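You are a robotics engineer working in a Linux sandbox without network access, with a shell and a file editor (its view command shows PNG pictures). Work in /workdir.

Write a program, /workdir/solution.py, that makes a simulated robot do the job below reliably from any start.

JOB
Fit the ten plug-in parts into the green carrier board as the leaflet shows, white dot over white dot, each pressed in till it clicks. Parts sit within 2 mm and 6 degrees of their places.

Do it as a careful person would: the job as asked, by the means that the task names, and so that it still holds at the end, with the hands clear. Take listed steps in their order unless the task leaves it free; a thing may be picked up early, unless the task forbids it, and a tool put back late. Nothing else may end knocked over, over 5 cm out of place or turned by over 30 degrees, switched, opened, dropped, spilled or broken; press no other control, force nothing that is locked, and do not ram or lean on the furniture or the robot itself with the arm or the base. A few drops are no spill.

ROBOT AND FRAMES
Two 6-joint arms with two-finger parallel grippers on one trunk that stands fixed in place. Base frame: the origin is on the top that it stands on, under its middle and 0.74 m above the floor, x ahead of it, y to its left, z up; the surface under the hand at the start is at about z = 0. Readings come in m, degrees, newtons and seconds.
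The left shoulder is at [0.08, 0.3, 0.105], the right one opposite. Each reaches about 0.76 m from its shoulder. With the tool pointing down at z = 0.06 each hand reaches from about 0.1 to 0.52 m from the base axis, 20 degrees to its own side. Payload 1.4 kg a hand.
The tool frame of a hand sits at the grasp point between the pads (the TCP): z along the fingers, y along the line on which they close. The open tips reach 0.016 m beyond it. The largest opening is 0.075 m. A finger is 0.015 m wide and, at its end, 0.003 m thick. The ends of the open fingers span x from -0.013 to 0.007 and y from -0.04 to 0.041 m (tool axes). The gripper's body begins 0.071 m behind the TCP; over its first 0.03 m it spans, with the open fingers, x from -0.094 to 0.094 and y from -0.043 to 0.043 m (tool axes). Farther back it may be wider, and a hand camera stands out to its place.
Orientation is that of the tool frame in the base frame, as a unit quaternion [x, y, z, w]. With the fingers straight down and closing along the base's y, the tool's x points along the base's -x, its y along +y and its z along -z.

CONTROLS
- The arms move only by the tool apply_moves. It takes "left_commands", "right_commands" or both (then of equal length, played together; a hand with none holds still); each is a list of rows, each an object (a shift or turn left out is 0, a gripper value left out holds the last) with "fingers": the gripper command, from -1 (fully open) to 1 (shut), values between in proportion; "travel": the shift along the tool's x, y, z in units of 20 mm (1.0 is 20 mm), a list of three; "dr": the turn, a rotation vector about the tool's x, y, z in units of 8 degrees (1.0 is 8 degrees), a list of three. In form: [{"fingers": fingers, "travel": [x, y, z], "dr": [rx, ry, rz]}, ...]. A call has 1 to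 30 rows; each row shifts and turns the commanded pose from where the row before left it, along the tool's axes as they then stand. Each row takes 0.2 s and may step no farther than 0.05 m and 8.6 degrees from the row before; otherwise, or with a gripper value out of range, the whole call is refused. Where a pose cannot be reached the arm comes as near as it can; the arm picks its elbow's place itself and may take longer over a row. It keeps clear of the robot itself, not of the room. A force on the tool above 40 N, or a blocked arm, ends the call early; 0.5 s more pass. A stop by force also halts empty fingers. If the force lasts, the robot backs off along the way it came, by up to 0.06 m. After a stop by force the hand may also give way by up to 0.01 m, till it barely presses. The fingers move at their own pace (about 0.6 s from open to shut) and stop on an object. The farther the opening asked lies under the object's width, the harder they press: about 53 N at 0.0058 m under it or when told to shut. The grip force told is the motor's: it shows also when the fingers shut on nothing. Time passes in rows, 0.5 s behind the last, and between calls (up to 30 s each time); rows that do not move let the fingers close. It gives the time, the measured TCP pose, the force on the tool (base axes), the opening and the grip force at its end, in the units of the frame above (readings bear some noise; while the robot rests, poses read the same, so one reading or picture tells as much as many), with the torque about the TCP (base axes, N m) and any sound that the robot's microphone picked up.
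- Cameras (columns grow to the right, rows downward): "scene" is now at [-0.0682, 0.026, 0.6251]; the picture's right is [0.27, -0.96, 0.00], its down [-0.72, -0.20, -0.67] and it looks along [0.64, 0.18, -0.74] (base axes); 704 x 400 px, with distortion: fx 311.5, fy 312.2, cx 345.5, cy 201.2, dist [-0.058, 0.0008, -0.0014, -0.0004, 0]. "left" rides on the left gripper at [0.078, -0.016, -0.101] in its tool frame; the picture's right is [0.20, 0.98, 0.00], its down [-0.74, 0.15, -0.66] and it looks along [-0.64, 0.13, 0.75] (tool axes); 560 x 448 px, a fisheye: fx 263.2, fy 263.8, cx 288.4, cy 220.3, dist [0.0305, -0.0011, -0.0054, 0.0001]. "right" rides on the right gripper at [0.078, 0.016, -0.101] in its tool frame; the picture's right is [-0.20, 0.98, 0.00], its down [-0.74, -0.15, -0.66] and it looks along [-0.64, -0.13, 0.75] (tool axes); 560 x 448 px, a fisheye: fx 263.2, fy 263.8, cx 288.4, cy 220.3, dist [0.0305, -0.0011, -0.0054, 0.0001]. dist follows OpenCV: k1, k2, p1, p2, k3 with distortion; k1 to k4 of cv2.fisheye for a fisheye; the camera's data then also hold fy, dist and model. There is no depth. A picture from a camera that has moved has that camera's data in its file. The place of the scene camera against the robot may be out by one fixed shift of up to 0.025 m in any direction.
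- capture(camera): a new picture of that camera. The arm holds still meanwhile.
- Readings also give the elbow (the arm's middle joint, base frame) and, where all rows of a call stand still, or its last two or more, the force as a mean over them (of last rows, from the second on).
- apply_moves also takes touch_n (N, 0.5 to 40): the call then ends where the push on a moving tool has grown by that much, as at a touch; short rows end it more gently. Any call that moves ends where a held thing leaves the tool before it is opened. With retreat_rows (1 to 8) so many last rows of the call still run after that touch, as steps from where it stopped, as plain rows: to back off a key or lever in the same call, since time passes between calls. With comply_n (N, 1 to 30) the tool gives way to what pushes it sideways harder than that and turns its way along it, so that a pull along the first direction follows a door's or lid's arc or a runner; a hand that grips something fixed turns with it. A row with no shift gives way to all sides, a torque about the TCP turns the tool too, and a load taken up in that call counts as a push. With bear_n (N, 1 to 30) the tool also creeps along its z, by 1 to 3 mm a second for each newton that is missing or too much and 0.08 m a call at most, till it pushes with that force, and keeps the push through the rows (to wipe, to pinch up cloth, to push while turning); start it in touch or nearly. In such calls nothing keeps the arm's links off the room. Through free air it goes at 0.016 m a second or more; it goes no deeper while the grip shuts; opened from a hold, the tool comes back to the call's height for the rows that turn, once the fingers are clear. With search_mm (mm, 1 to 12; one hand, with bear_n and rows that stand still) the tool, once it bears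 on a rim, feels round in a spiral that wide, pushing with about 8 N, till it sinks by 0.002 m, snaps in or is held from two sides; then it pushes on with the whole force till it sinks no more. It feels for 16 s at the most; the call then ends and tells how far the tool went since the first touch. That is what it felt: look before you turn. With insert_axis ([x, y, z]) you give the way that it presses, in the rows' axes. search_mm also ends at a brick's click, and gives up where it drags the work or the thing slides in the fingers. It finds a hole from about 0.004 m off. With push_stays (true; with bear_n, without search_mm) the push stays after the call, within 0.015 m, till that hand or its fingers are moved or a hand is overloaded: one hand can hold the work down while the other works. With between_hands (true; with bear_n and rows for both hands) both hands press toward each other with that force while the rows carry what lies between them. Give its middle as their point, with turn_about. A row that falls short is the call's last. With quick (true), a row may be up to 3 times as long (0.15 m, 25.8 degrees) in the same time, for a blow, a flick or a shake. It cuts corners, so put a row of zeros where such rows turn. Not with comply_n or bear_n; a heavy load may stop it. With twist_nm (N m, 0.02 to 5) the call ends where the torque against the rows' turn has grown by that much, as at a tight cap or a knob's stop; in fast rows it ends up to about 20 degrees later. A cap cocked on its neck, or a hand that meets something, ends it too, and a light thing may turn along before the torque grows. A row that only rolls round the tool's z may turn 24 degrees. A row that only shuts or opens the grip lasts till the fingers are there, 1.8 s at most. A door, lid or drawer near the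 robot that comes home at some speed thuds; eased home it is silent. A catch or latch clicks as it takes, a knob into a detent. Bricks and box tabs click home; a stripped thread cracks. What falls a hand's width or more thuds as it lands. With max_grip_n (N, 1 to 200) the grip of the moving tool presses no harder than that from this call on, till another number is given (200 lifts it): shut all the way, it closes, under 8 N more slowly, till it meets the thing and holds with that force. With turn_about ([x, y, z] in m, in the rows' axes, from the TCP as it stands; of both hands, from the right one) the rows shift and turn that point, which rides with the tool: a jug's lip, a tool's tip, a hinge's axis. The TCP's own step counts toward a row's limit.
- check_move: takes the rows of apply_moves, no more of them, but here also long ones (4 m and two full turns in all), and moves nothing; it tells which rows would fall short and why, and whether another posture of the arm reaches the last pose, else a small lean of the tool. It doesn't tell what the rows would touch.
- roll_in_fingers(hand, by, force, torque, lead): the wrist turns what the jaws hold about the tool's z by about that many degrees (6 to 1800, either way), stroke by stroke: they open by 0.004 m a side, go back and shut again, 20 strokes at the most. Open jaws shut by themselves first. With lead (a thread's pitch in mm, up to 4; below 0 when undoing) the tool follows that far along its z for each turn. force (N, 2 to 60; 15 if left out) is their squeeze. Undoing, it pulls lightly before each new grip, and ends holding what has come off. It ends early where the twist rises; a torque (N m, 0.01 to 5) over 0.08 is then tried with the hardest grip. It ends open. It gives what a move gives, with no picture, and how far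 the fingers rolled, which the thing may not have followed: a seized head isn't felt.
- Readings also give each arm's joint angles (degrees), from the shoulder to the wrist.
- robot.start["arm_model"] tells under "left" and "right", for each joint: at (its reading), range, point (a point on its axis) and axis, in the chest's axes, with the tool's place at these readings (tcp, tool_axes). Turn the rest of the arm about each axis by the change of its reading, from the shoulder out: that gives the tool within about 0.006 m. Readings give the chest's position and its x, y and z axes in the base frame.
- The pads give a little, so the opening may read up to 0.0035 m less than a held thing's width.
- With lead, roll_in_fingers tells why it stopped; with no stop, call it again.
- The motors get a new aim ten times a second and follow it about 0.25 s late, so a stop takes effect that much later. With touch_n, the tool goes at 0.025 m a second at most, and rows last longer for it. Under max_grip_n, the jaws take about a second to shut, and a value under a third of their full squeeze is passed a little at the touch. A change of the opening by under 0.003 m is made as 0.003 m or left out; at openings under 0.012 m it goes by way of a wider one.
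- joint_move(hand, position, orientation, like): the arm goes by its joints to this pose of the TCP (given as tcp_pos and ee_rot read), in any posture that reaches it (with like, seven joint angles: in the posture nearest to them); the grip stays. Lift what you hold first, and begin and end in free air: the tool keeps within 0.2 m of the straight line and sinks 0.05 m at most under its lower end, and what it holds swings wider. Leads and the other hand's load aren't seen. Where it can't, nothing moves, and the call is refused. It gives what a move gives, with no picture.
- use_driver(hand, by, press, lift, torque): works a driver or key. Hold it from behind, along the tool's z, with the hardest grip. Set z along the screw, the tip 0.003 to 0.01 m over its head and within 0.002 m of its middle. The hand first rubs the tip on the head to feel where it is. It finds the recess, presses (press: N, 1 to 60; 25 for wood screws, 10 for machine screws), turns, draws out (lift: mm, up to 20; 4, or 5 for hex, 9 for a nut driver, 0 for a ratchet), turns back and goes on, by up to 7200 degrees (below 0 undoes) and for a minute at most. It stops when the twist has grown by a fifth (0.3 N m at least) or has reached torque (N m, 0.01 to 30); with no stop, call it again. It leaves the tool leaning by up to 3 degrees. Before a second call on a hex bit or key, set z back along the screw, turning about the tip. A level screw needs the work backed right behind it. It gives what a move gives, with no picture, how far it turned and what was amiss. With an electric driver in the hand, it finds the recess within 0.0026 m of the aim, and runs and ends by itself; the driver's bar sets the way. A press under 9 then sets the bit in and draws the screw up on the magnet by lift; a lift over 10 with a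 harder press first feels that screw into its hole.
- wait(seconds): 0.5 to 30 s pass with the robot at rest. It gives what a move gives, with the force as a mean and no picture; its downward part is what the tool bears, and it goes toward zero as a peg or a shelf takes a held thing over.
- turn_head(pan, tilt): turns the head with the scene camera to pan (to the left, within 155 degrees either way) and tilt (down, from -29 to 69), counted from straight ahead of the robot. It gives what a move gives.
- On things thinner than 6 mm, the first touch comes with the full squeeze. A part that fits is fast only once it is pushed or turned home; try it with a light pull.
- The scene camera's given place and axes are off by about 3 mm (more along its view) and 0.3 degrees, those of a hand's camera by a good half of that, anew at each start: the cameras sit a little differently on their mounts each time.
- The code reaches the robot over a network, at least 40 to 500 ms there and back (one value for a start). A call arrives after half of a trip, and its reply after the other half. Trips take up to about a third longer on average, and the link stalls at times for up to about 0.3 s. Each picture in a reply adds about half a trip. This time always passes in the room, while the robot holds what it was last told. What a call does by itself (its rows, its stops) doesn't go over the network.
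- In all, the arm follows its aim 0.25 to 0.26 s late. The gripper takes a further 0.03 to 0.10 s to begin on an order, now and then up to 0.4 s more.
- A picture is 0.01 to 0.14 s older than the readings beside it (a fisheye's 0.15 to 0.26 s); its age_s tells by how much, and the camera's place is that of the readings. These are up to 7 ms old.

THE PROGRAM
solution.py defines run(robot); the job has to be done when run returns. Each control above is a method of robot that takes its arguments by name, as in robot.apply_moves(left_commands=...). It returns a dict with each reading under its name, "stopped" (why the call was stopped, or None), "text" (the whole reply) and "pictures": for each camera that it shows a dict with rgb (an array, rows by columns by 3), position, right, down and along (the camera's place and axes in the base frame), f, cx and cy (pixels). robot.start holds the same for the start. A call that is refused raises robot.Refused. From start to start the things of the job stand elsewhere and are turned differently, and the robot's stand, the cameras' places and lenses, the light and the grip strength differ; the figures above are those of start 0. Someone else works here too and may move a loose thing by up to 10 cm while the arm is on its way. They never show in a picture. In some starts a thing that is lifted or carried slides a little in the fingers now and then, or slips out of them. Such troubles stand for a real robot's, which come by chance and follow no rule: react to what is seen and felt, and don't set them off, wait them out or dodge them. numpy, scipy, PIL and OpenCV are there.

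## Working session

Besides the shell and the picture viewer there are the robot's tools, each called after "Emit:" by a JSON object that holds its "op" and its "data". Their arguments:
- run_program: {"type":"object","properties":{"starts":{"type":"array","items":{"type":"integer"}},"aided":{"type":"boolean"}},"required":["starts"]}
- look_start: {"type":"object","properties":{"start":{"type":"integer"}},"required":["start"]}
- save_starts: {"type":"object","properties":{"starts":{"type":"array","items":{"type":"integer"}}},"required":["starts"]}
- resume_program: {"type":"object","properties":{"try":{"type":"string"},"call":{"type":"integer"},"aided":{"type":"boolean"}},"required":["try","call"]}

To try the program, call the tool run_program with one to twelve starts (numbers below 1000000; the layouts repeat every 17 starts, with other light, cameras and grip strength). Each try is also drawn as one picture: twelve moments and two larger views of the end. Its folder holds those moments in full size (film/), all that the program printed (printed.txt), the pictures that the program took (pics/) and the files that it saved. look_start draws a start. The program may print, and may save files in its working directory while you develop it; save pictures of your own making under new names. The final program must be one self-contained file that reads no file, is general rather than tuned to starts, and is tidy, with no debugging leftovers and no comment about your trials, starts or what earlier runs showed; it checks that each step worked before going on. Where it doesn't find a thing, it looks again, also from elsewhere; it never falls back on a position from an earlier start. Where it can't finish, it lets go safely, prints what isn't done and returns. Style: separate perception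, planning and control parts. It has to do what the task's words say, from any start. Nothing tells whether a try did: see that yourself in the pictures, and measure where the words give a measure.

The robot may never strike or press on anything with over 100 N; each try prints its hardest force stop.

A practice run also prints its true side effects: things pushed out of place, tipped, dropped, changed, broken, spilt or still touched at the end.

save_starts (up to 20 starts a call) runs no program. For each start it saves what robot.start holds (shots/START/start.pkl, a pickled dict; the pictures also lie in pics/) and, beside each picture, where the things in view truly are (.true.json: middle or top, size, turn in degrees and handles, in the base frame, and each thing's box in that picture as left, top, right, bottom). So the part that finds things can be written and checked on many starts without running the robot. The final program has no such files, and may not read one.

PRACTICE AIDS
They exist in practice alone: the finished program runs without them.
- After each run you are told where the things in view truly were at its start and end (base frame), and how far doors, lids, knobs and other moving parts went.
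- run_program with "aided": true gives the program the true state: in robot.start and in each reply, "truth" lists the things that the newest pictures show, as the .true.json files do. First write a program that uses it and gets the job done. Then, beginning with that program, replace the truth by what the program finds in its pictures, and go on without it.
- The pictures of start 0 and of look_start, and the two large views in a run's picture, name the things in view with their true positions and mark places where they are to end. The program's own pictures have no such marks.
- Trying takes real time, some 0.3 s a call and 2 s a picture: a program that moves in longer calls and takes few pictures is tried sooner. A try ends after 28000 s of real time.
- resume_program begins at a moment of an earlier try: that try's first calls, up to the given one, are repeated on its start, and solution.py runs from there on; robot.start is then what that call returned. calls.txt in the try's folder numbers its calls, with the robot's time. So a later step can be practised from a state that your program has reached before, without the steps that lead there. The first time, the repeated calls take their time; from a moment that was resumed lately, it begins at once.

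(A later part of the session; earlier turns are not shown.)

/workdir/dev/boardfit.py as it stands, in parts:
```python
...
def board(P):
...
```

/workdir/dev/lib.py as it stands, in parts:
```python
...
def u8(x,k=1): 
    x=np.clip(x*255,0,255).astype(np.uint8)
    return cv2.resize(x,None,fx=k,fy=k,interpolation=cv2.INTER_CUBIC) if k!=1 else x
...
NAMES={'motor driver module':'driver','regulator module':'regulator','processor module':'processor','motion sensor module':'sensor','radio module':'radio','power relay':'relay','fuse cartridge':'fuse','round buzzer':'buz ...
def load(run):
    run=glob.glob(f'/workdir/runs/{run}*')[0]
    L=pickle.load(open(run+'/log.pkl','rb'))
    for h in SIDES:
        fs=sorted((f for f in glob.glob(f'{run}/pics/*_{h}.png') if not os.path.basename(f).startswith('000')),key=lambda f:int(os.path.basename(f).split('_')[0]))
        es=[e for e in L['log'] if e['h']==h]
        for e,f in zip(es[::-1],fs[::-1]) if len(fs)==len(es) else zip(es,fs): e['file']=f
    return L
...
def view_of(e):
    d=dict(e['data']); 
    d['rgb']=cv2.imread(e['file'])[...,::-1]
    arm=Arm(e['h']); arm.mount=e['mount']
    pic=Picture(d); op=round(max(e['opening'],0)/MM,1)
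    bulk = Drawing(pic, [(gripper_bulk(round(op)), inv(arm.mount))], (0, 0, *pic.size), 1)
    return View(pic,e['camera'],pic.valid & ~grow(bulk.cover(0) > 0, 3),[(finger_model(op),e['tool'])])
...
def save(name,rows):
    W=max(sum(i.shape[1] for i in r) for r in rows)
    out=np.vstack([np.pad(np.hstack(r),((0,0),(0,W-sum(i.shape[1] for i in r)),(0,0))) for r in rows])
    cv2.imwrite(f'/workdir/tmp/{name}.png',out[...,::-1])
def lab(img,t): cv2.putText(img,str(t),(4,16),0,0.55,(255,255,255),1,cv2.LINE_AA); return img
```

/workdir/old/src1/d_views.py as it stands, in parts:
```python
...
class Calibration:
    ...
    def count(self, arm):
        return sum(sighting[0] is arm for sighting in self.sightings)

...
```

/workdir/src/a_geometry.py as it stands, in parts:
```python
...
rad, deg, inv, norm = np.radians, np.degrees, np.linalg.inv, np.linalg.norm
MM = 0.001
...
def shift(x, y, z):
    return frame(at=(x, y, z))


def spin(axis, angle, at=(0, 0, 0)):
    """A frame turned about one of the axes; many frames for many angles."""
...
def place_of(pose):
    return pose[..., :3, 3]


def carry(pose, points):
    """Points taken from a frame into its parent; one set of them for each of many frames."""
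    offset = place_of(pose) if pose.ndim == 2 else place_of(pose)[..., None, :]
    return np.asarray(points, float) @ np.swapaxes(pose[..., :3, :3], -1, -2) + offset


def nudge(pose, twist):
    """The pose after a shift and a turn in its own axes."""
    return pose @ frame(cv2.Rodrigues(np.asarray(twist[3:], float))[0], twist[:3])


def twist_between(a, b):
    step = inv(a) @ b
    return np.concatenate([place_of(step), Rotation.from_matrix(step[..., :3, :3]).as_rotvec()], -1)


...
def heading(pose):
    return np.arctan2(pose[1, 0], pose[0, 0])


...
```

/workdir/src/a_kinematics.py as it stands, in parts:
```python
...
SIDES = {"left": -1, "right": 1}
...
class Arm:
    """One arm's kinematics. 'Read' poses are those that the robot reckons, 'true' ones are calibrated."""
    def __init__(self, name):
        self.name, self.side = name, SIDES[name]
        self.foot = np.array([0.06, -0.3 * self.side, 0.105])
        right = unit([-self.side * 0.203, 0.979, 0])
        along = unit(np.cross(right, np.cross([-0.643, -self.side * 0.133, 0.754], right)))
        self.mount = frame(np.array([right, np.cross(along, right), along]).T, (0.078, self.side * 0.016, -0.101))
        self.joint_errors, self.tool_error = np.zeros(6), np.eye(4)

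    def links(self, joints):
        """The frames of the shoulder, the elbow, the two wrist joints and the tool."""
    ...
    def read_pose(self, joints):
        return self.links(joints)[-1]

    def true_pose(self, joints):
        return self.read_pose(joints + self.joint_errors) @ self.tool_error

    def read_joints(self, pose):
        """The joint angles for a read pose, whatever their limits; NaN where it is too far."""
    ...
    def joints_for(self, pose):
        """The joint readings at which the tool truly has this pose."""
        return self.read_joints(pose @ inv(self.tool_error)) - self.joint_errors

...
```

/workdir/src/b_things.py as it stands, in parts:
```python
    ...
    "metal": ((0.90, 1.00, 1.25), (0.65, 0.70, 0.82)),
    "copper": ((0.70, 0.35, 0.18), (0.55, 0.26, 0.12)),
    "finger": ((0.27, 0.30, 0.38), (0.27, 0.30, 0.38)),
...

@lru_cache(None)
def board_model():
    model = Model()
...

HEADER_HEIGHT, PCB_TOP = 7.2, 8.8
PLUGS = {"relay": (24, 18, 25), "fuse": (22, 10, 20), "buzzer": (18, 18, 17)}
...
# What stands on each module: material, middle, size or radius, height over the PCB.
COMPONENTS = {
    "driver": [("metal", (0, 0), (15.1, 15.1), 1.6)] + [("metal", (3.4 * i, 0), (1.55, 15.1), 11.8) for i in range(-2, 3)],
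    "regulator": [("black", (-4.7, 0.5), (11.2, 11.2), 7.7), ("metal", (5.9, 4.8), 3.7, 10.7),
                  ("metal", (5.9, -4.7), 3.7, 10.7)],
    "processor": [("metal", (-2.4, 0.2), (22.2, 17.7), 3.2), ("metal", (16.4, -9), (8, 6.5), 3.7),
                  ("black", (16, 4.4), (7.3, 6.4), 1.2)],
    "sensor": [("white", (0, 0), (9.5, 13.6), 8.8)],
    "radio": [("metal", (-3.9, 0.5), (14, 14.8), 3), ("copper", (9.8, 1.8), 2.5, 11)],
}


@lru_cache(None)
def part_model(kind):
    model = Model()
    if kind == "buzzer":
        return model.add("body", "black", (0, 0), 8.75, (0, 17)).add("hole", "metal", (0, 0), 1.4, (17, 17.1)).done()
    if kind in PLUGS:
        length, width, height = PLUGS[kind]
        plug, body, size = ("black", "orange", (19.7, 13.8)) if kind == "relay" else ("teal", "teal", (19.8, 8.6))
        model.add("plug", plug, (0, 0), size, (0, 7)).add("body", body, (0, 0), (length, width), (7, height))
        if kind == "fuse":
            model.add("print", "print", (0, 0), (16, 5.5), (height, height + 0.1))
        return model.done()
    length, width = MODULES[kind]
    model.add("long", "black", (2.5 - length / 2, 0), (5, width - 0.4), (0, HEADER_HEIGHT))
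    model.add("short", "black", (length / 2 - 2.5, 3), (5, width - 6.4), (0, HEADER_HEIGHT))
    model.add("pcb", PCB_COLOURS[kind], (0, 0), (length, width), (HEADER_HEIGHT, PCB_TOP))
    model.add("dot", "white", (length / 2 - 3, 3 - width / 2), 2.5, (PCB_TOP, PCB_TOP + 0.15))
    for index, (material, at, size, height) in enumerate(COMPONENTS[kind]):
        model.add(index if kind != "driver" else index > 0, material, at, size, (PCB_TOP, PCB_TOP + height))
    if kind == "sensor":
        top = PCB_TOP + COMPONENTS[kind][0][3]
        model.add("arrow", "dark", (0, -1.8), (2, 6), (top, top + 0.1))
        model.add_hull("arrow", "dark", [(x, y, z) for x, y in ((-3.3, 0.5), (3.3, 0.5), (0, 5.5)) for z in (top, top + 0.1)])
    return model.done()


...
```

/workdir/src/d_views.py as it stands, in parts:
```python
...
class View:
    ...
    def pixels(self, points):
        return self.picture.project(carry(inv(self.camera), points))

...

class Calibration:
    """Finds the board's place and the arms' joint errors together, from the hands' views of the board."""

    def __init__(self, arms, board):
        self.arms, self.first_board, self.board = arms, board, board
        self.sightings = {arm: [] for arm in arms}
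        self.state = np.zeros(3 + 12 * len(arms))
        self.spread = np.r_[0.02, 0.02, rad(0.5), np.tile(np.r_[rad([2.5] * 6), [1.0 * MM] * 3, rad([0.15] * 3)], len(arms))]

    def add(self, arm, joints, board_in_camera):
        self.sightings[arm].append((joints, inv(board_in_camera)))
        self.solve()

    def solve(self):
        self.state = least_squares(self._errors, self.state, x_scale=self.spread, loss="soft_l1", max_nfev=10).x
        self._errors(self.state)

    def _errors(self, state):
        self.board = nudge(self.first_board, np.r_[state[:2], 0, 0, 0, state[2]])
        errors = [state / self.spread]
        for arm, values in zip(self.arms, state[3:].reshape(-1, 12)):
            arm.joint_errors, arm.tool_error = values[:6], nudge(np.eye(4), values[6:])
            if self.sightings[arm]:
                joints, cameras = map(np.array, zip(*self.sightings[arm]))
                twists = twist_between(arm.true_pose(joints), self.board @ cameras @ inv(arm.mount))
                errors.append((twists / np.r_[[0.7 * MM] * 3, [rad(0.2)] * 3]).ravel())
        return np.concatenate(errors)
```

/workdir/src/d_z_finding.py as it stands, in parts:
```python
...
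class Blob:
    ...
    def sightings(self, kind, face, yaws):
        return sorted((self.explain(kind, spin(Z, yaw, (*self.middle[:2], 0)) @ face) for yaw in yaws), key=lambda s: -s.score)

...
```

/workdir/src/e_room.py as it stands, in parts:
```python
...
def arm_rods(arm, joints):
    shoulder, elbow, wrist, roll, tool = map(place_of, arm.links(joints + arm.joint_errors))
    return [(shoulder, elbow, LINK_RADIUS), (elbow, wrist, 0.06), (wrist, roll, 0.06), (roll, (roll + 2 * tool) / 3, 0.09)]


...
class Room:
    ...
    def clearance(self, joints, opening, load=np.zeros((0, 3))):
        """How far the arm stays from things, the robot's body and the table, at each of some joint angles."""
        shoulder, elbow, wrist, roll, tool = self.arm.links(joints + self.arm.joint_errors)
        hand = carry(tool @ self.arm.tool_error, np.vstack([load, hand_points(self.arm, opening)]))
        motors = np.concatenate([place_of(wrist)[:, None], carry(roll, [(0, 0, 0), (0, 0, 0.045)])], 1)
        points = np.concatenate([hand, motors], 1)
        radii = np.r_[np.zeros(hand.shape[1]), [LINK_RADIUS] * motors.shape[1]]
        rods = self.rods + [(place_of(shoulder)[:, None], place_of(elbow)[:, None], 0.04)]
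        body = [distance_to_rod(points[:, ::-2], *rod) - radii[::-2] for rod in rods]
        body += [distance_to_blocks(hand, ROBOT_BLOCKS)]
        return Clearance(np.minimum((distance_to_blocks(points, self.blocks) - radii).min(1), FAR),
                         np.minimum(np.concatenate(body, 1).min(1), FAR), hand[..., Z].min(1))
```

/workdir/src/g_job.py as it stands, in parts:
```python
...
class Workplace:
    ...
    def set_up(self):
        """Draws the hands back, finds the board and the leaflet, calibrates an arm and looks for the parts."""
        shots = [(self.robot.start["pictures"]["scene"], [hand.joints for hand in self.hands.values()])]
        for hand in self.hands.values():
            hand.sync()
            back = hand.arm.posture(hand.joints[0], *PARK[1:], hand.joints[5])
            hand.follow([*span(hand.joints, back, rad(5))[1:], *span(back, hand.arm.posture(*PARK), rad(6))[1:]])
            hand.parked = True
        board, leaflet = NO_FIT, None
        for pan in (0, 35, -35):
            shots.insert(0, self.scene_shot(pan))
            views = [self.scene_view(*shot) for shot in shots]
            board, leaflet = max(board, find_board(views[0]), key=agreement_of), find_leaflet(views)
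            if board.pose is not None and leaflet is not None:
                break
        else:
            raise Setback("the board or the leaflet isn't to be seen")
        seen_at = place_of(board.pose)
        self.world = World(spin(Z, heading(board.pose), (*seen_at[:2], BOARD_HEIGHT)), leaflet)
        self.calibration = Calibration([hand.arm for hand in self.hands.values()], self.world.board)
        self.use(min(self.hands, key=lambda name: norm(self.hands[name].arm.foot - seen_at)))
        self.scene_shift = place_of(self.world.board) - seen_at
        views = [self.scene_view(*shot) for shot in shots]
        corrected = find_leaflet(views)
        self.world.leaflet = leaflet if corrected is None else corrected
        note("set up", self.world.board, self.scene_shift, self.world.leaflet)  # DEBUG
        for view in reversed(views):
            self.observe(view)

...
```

View /workdir/tmp/ov.png

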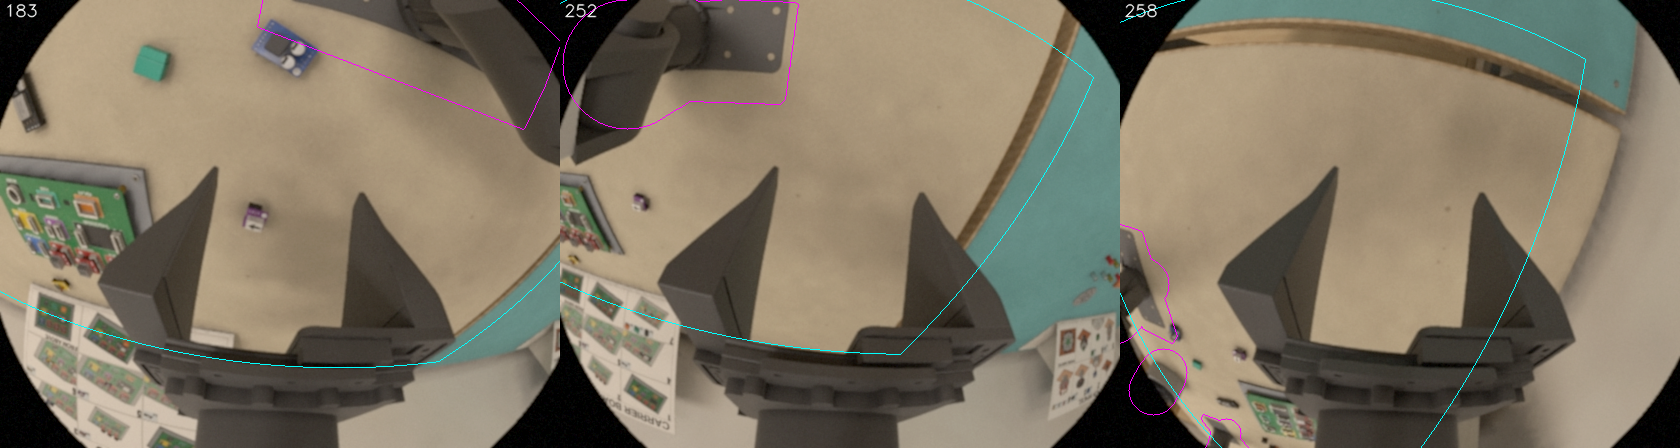

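```bash
cd /workdir && python - <<'EOF'
import re
def sub(f,a,b,c=1):
    s=open(f).read(); assert s.count(a)>=1,(f,a); open(f,'w').write(s.replace(a,b) if c==0 else s.replace(a,b,c))
f='src/a_kinematics.py'
sub(f,"self.joint_errors, self.tool_error = np.zeros(6), np.eye(4)","self.base_error, self.joint_errors, self.tool_error = np.eye(4), np.zeros(6), np.eye(4)")
sub(f,"""    def true_pose(self, joints):
        return self.read_pose(joints + self.joint_errors) @ self.tool_error
""","""    def true_links(self, joints):
        *links, tool = self.links(joints + self.joint_errors)
        return [self.base_error @ link for link in (*links, tool @ self.tool_error)]

    def true_pose(self, joints):
        return self.true_links(joints)[-1]
""")
sub(f,"self.read_joints(pose @ inv(self.tool_error))","self.read_joints(inv(self.base_error) @ pose @ inv(self.tool_error))")
f='src/e_room.py'
sub(f,"map(place_of, arm.links(joints + arm.joint_errors))","map(place_of, arm.true_links(joints))")
sub(f,"self.arm.links(joints + self.arm.joint_errors)","self.arm.true_links(joints)")
sub(f,"carry(tool @ self.arm.tool_error, np.vstack","carry(tool, np.vstack")
f='src/d_views.py'
s=open(f).read(); i=s.index('class Calibration')
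s=s[:i]+'''class Calibration:
    """Finds the board's place and the arms' errors together, from the hands' views of the board."""

    BOARD_SPREAD = np.r_[0.02, 0.02, rad(0.5)]
    ARM_SPREAD = np.r_[[15 * MM] * 3, rad([2.5] * 6), [1.0 * MM] * 3, rad([0.15] * 3)]
    READING_SPREAD = 3 * MM       # of the TCP's place in the posture that an arm starts in

    def __init__(self, start_joints, board):
        self.start_joints, self.first_board, self.board = start_joints, board, board
        self.sightings = {arm: [] for arm in start_joints}
        self.spread = np.r_[self.BOARD_SPREAD, np.tile(self.ARM_SPREAD, len(start_joints))]
        self.state = np.zeros(len(self.spread))

    def add(self, arm, joints, board_in_camera):
        self.sightings[arm].append((joints, inv(board_in_camera)))
        self.solve()

    def solve(self):
        self.state = least_squares(self._errors, self.state, x_scale=self.spread, loss="soft_l1", max_nfev=10).x
        self._errors(self.state)

    def _errors(self, state):
        self.board = nudge(self.first_board, np.r_[state[:2], 0, 0, 0, state[2]])
        errors = [state / self.spread]
        for (arm, start), values in zip(self.start_joints.items(), np.split(state[3:], len(self.start_joints))):
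            arm.base_error, arm.joint_errors, arm.tool_error = shift(*values[:3]), values[3:9], nudge(np.eye(4), values[9:])
            errors.append(place_of(arm.true_pose(start) - arm.read_pose(start)) / self.READING_SPREAD)
            if self.sightings[arm]:
                joints, cameras = map(np.array, zip(*self.sightings[arm]))
                twists = twist_between(arm.true_pose(joints), self.board @ cameras @ inv(arm.mount))
                errors.append((twists / np.r_[[0.7 * MM] * 3, [rad(0.2)] * 3]).ravel())
        return np.concatenate(errors)
'''
open(f,'w').write(s)
sub('src/g_job.py',"Calibration([hand.arm for hand in self.hands.values()], self.world.board)","Calibration(dict(zip((hand.arm for hand in self.hands.values()), shots[-1][1])), self.world.board)")
f='src/b_things.py'
sub(f,"HEADER_HEIGHT, PCB_TOP = 7.2, 8.8","HEADER_HEIGHT, PCB_TOP = 8.5, 10.1")
s=open(f).read(); i=s.index('COMPONENTS = {'); j=s.index('@lru_cache(None)\ndef part_model')
s=s[:i]+'''COMPONENTS = {
    "driver": [("metal", (0, 0.1), (15.2, 15), 2.1)] + [("metal", (3.45 * i, 0.1), (1.4, 15), 10.8) for i in range(-2, 3)],
    "regulator": [("black", (-4.7, 0.5), (11.2, 11.2), 6.5), ("metal", (5.9, 4.8), 3.7, 9.8),
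                  ("metal", (5.9, -4.7), 3.7, 9.8)],
    "processor": [("can on black", (-2.9, -0.1), (22.1, 18.1), 3.9), ("metal", (15.6, -9.6), (8, 6), 3),
                  ("black", (15.2, 3.5), (7.5, 7), 2)],
    "sensor": [("white", (0, 0), (9.8, 13.7), 7.8)],
    "radio": [("can on yellow", (-5.05, 0), (13.8, 13.8), 3.25), ("copper", (7.8, 0.3), 2.9, 9)],
}


'''+s[j:]
s=s.replace('''    "copper":''','''    "can on black": ((0.90, 1.00, 1.25), (0.22, 0.25, 0.30)),
    "can on yellow": ((0.90, 1.00, 1.25), (0.85, 0.75, 0.15)),
    "copper":''')
s=s.replace('(0, 0), (16, 5.5), (height','(0, 0), (14.5, 4.6), (height').replace('(0, 0), 8.75, (0, 17)','(0, 0), 8.95, (0, 17)')
s=s.replace('(0, -1.8), (2, 6)','(0, -1.95), (2, 6)').replace('((-3.3, 0.5), (3.3, 0.5), (0, 5.5))','((-3.3, 0.35), (3.3, 0.35), (0, 5.35))')
open(f,'w').write(s)
EOF
cd dev && cat > k3.py <<'EOF'
from lib import *
D=pickle.load(open('kin_021.pkl','rb')); S=pickle.load(open('../shots/6/start.pkl','rb'))
arms={h:Arm(h) for h in SIDES}
cal=Calibration({a:np.delete(rad(S[f'{h}_joint angles']),2) for h,a in arms.items()},spin(Z,-np.pi/2,(0.3316,-0.0184,0.018)))
for h in ('right','left'):
    B=[d for d in D if d['h']==h and 'cam' in d and d['n']<40]
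    arms[h].mount=[d for d in D if d['h']==h][-1]['mount']
    for d in B: cal.add(arms[h],d['q'],inv(d['cam']))
    print(h,place_of(cal.board)*1000,deg(heading(cal.board)),[(place_of(a.base_error)*1000).round(1) for a in arms.values()],deg(arms[h].joint_errors))
for d in D:
    if 'part' in d and d['a']>0.5:
        a=arms[d['h']]; C=a.true_pose(d['q'])@a.mount; m=part_model(d['kind']); pose=C@d['part']; mid=carry(pose,m.middle); z=carry(pose,m.outline)[:,2].min()
        o=place_of(C); hit=o+(mid-o)*(mid[2]-z-o[2])/(mid[2]-o[2])
        t=min((t for t in d['truth'] if NAMES.get(t['name'])==d['kind']),key=lambda t:norm(t['centre']-mid))
        print(d['n'],d['h'],d['kind'],((hit-t['centre'])*1000).round(1),round(z*1000,1))
pickle.dump(arms,open('arms_021.pkl','wb'))
EOF
python k3.py
```

```text
right [315.264 -10.068  18.   ] -90.01543899425766 [array([-0.,  0.,  0.]), array([ 3.5, -0.2, -0.2])] [-0.465  0.088  0.459  0.351 -1.748 -2.944]
left [316.574 -10.297  18.   ] -90.16199696683644 [array([13.2, -0.3, -4.1]), array([ 4. ,  0.3, -0.2])] [ 0.112  0.086 -0.069  3.453  0.993  1.685]
40 left driver [ 0.6 -0.4 -0.5] -2.1
44 left driver [ 0.8  0.8 -0.5] -2.0
60 right driver [ 0.4 -0.6 -0.5] 1.3
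81 left driver [ 1.4 -0.9 -0.5] 2.9
117 left driver [ 0.8 -0.4 -0.5] 1.6
155 left driver [-0.1  1.2 -0.5] -0.4
183 left regulator [-0.6  0.4 -0. ] 3.7
264 left processor [-0.  -0.4  0. ] 1.1
293 left sensor [0.  2.1 0. ] -0.6
304 left sensor [-0.4  1.6  0. ] -0.3
339 right radio [ 0.2 -0.6 -0.4] 2.2
366 right buzzer [-0.3  0.2 -0.4] -0.2
395 right relay [-1.3  0.8  0. ] 2.5
412 right relay [ 0.1 -1.2 -0.5] -2.8
439 left fuse [-0.2 -0.8  0. ] -4.9
455 left fuse [-1.  -0.7  0. ] 0.4
472 left fuse [-1.3  1.2  0.1] -5.6
670 left fuse [-1.2  1.6  0.1] -5.5
```

```bash
cd /workdir/dev && cat > k4.py <<'EOF'
from lib import *
L=load('021'); arms=pickle.load(open('arms_021.pkl','rb')); rows=[]
for e in L['log']:
    if 'file' not in e or 700<e['n']<2500: continue
    a=arms[e['h']]; e=dict(e,camera=a.true_pose(e['joints'])@a.mount,tool=a.true_pose(e['joints']))
    for y in (-0.3,0.3,0):
        pts=np.array([(0.1,y-0.1,0.01),(0.1,y+0.1,0.01),(0.1,y,0.01)]) if y else np.array([(0.04,-.03,0.01),(0.04,0.03,0.01)])
        loc=carry(inv(e['camera']),pts); ang=np.arctan2(norm(loc[:,:2],axis=1),loc[:,2])
        if ((ang<rad(45))&(norm(loc,axis=1)<0.33)&(loc[:,1]<0.03)).any():
            v=view_of(e); xs,ys=np.meshgrid(np.arange(-0.06,0.16,0.0008),y+np.arange(-0.15,0.15,0.0008),indexing='ij')
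            img=u8(cv2.remap(v.picture.rgb,v.pixels(np.stack([xs,ys,0*xs+0.008],-1)).astype(np.float32),None,cv2.INTER_LINEAR)**0.7).copy()
            for x in (0.02,0.06,0.1): img[int((x+0.06)/0.0008),::3]=(255,0,255)
            for yy in (-0.1,0,0.1): img[::3,int((yy+0.15)/0.0008)]=(255,0,255)
            rows.append(lab(img,f"{e['n']} {e['h']} {y}"))
print(len(rows)); rows=rows[::max(1,len(rows)//12)][:12]
save('ov',[rows[i:i+4] for i in range(0,len(rows),4)])
EOF
python k4.py
```

```text
18
```

View /workdir/tmp/ov.png

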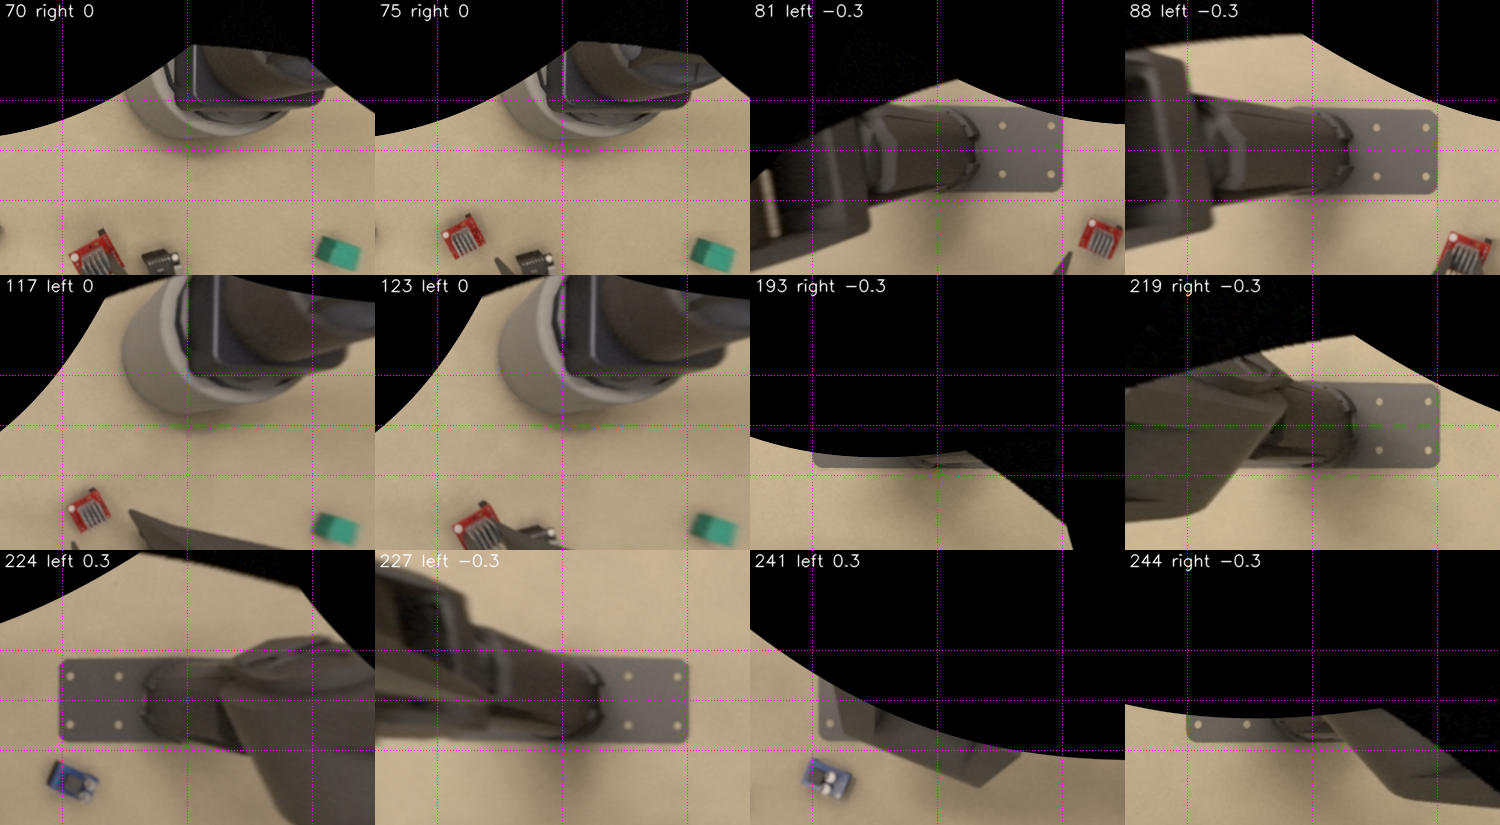

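```bash
cd /workdir && python -c "
import json;d=json.load(open('shots/6/pics/000_scene.true.json'))
for k,v in d.items():
    if k!='things': print(k,str(v)[:400])
for t in d['things']: print(str(t)[:260])
" | head -30; ls runs/021_start6; cat runs/021_start6/*.txt | grep -i -m5 "side effect\|true"
```

```text
time_s 0.0
{'name': 'motor driver module', 'centre': [0.129, -0.169, 0.011], 'size': [0.028, 0.024, 0.021], 'yaw': -113.0, 'tilt': 0, 'foot_top_z': [0.0, 0.021], 'box': [436, 232, 456, 249]}
{'name': 'motor driver module', 'centre': [0.385, 0.164, 0.011], 'size': [0.028, 0.024, 0.021], 'yaw': -126.0, 'tilt': 0, 'foot_top_z': [0.0, 0.021], 'box': [265, 117, 283, 133]}
{'name': 'motor driver module', 'centre': [0.198, -0.15, 0.011], 'size': [0.028, 0.024, 0.021], 'yaw': -30.0, 'tilt': 0, 'foot_top_z': [0.0, 0.021], 'box': [423, 197, 441, 217]}
{'name': 'regulator module', 'centre': [0.125, 0.209, 0.01], 'size': [0.034, 0.022, 0.02], 'yaw': 67.0, 'tilt': 0, 'foot_top_z': [0.0, 0.02], 'box': [223, 233, 246, 252]}
{'name': 'processor module', 'centre': [0.171, -0.015, 0.007], 'size': [0.056, 0.026, 0.014], 'yaw': -165.0, 'tilt': 0, 'foot_top_z': [0.0, 0.014], 'box': [349, 204, 371, 235]}
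{'name': 'motion sensor module', 'centre': [0.264, 0.21, 0.009], 'size': [0.022, 0.018, 0.018], 'yaw': 171.0, 'tilt': 0, 'foot_top_z': [0.0, 0.018], 'box': [238, 169, 251, 182]}
{'name': 'radio module', 'centre': [0.477, -0.104, 0.01], 'size': [0.038, 0.02, 0.02], 'yaw': 108.0, 'tilt': 0, 'foot_top_z': [0.0, 0.02], 'box': [389, 89, 407, 101]}
{'name': 'power relay', 'centre': [0.236, -0.28, 0.009], 'size': [0.024, 0.018, 0.025], 'yaw': 17.0, 'tilt': 90, 'foot_top_z': [0.0, 0.018], 'box': [488, 180, 507, 197]}
{'name': 'fuse cartridge', 'centre': [0.143, 0.124, 0.005], 'size': [0.022, 0.01, 0.02], 'yaw': 72.0, 'tilt': 90, 'foot_top_z': [0.0, 0.01], 'box': [276, 226, 291, 240]}
{'name': 'round buzzer', 'centre': [0.221, -0.22, 0.009], 'size': [0.018, 0.018, 0.017], 'yaw': 50.0, 'tilt': 0, 'foot_top_z': [0.0, 0.017], 'box': [461, 189, 473, 201]}
{'name': 'leaflet', 'centre': [0.617, -0.009, 0.133], 'size': [0.42, 0.193, 0.265], 'yaw': -90.0, 'tilt': 0, 'foot_top_z': [0.0, 0.265], 'box': [252, -18, 461, 83]}
calls.txt
film
film.png
log.pkl
pics
printed.txt
solution.py
```

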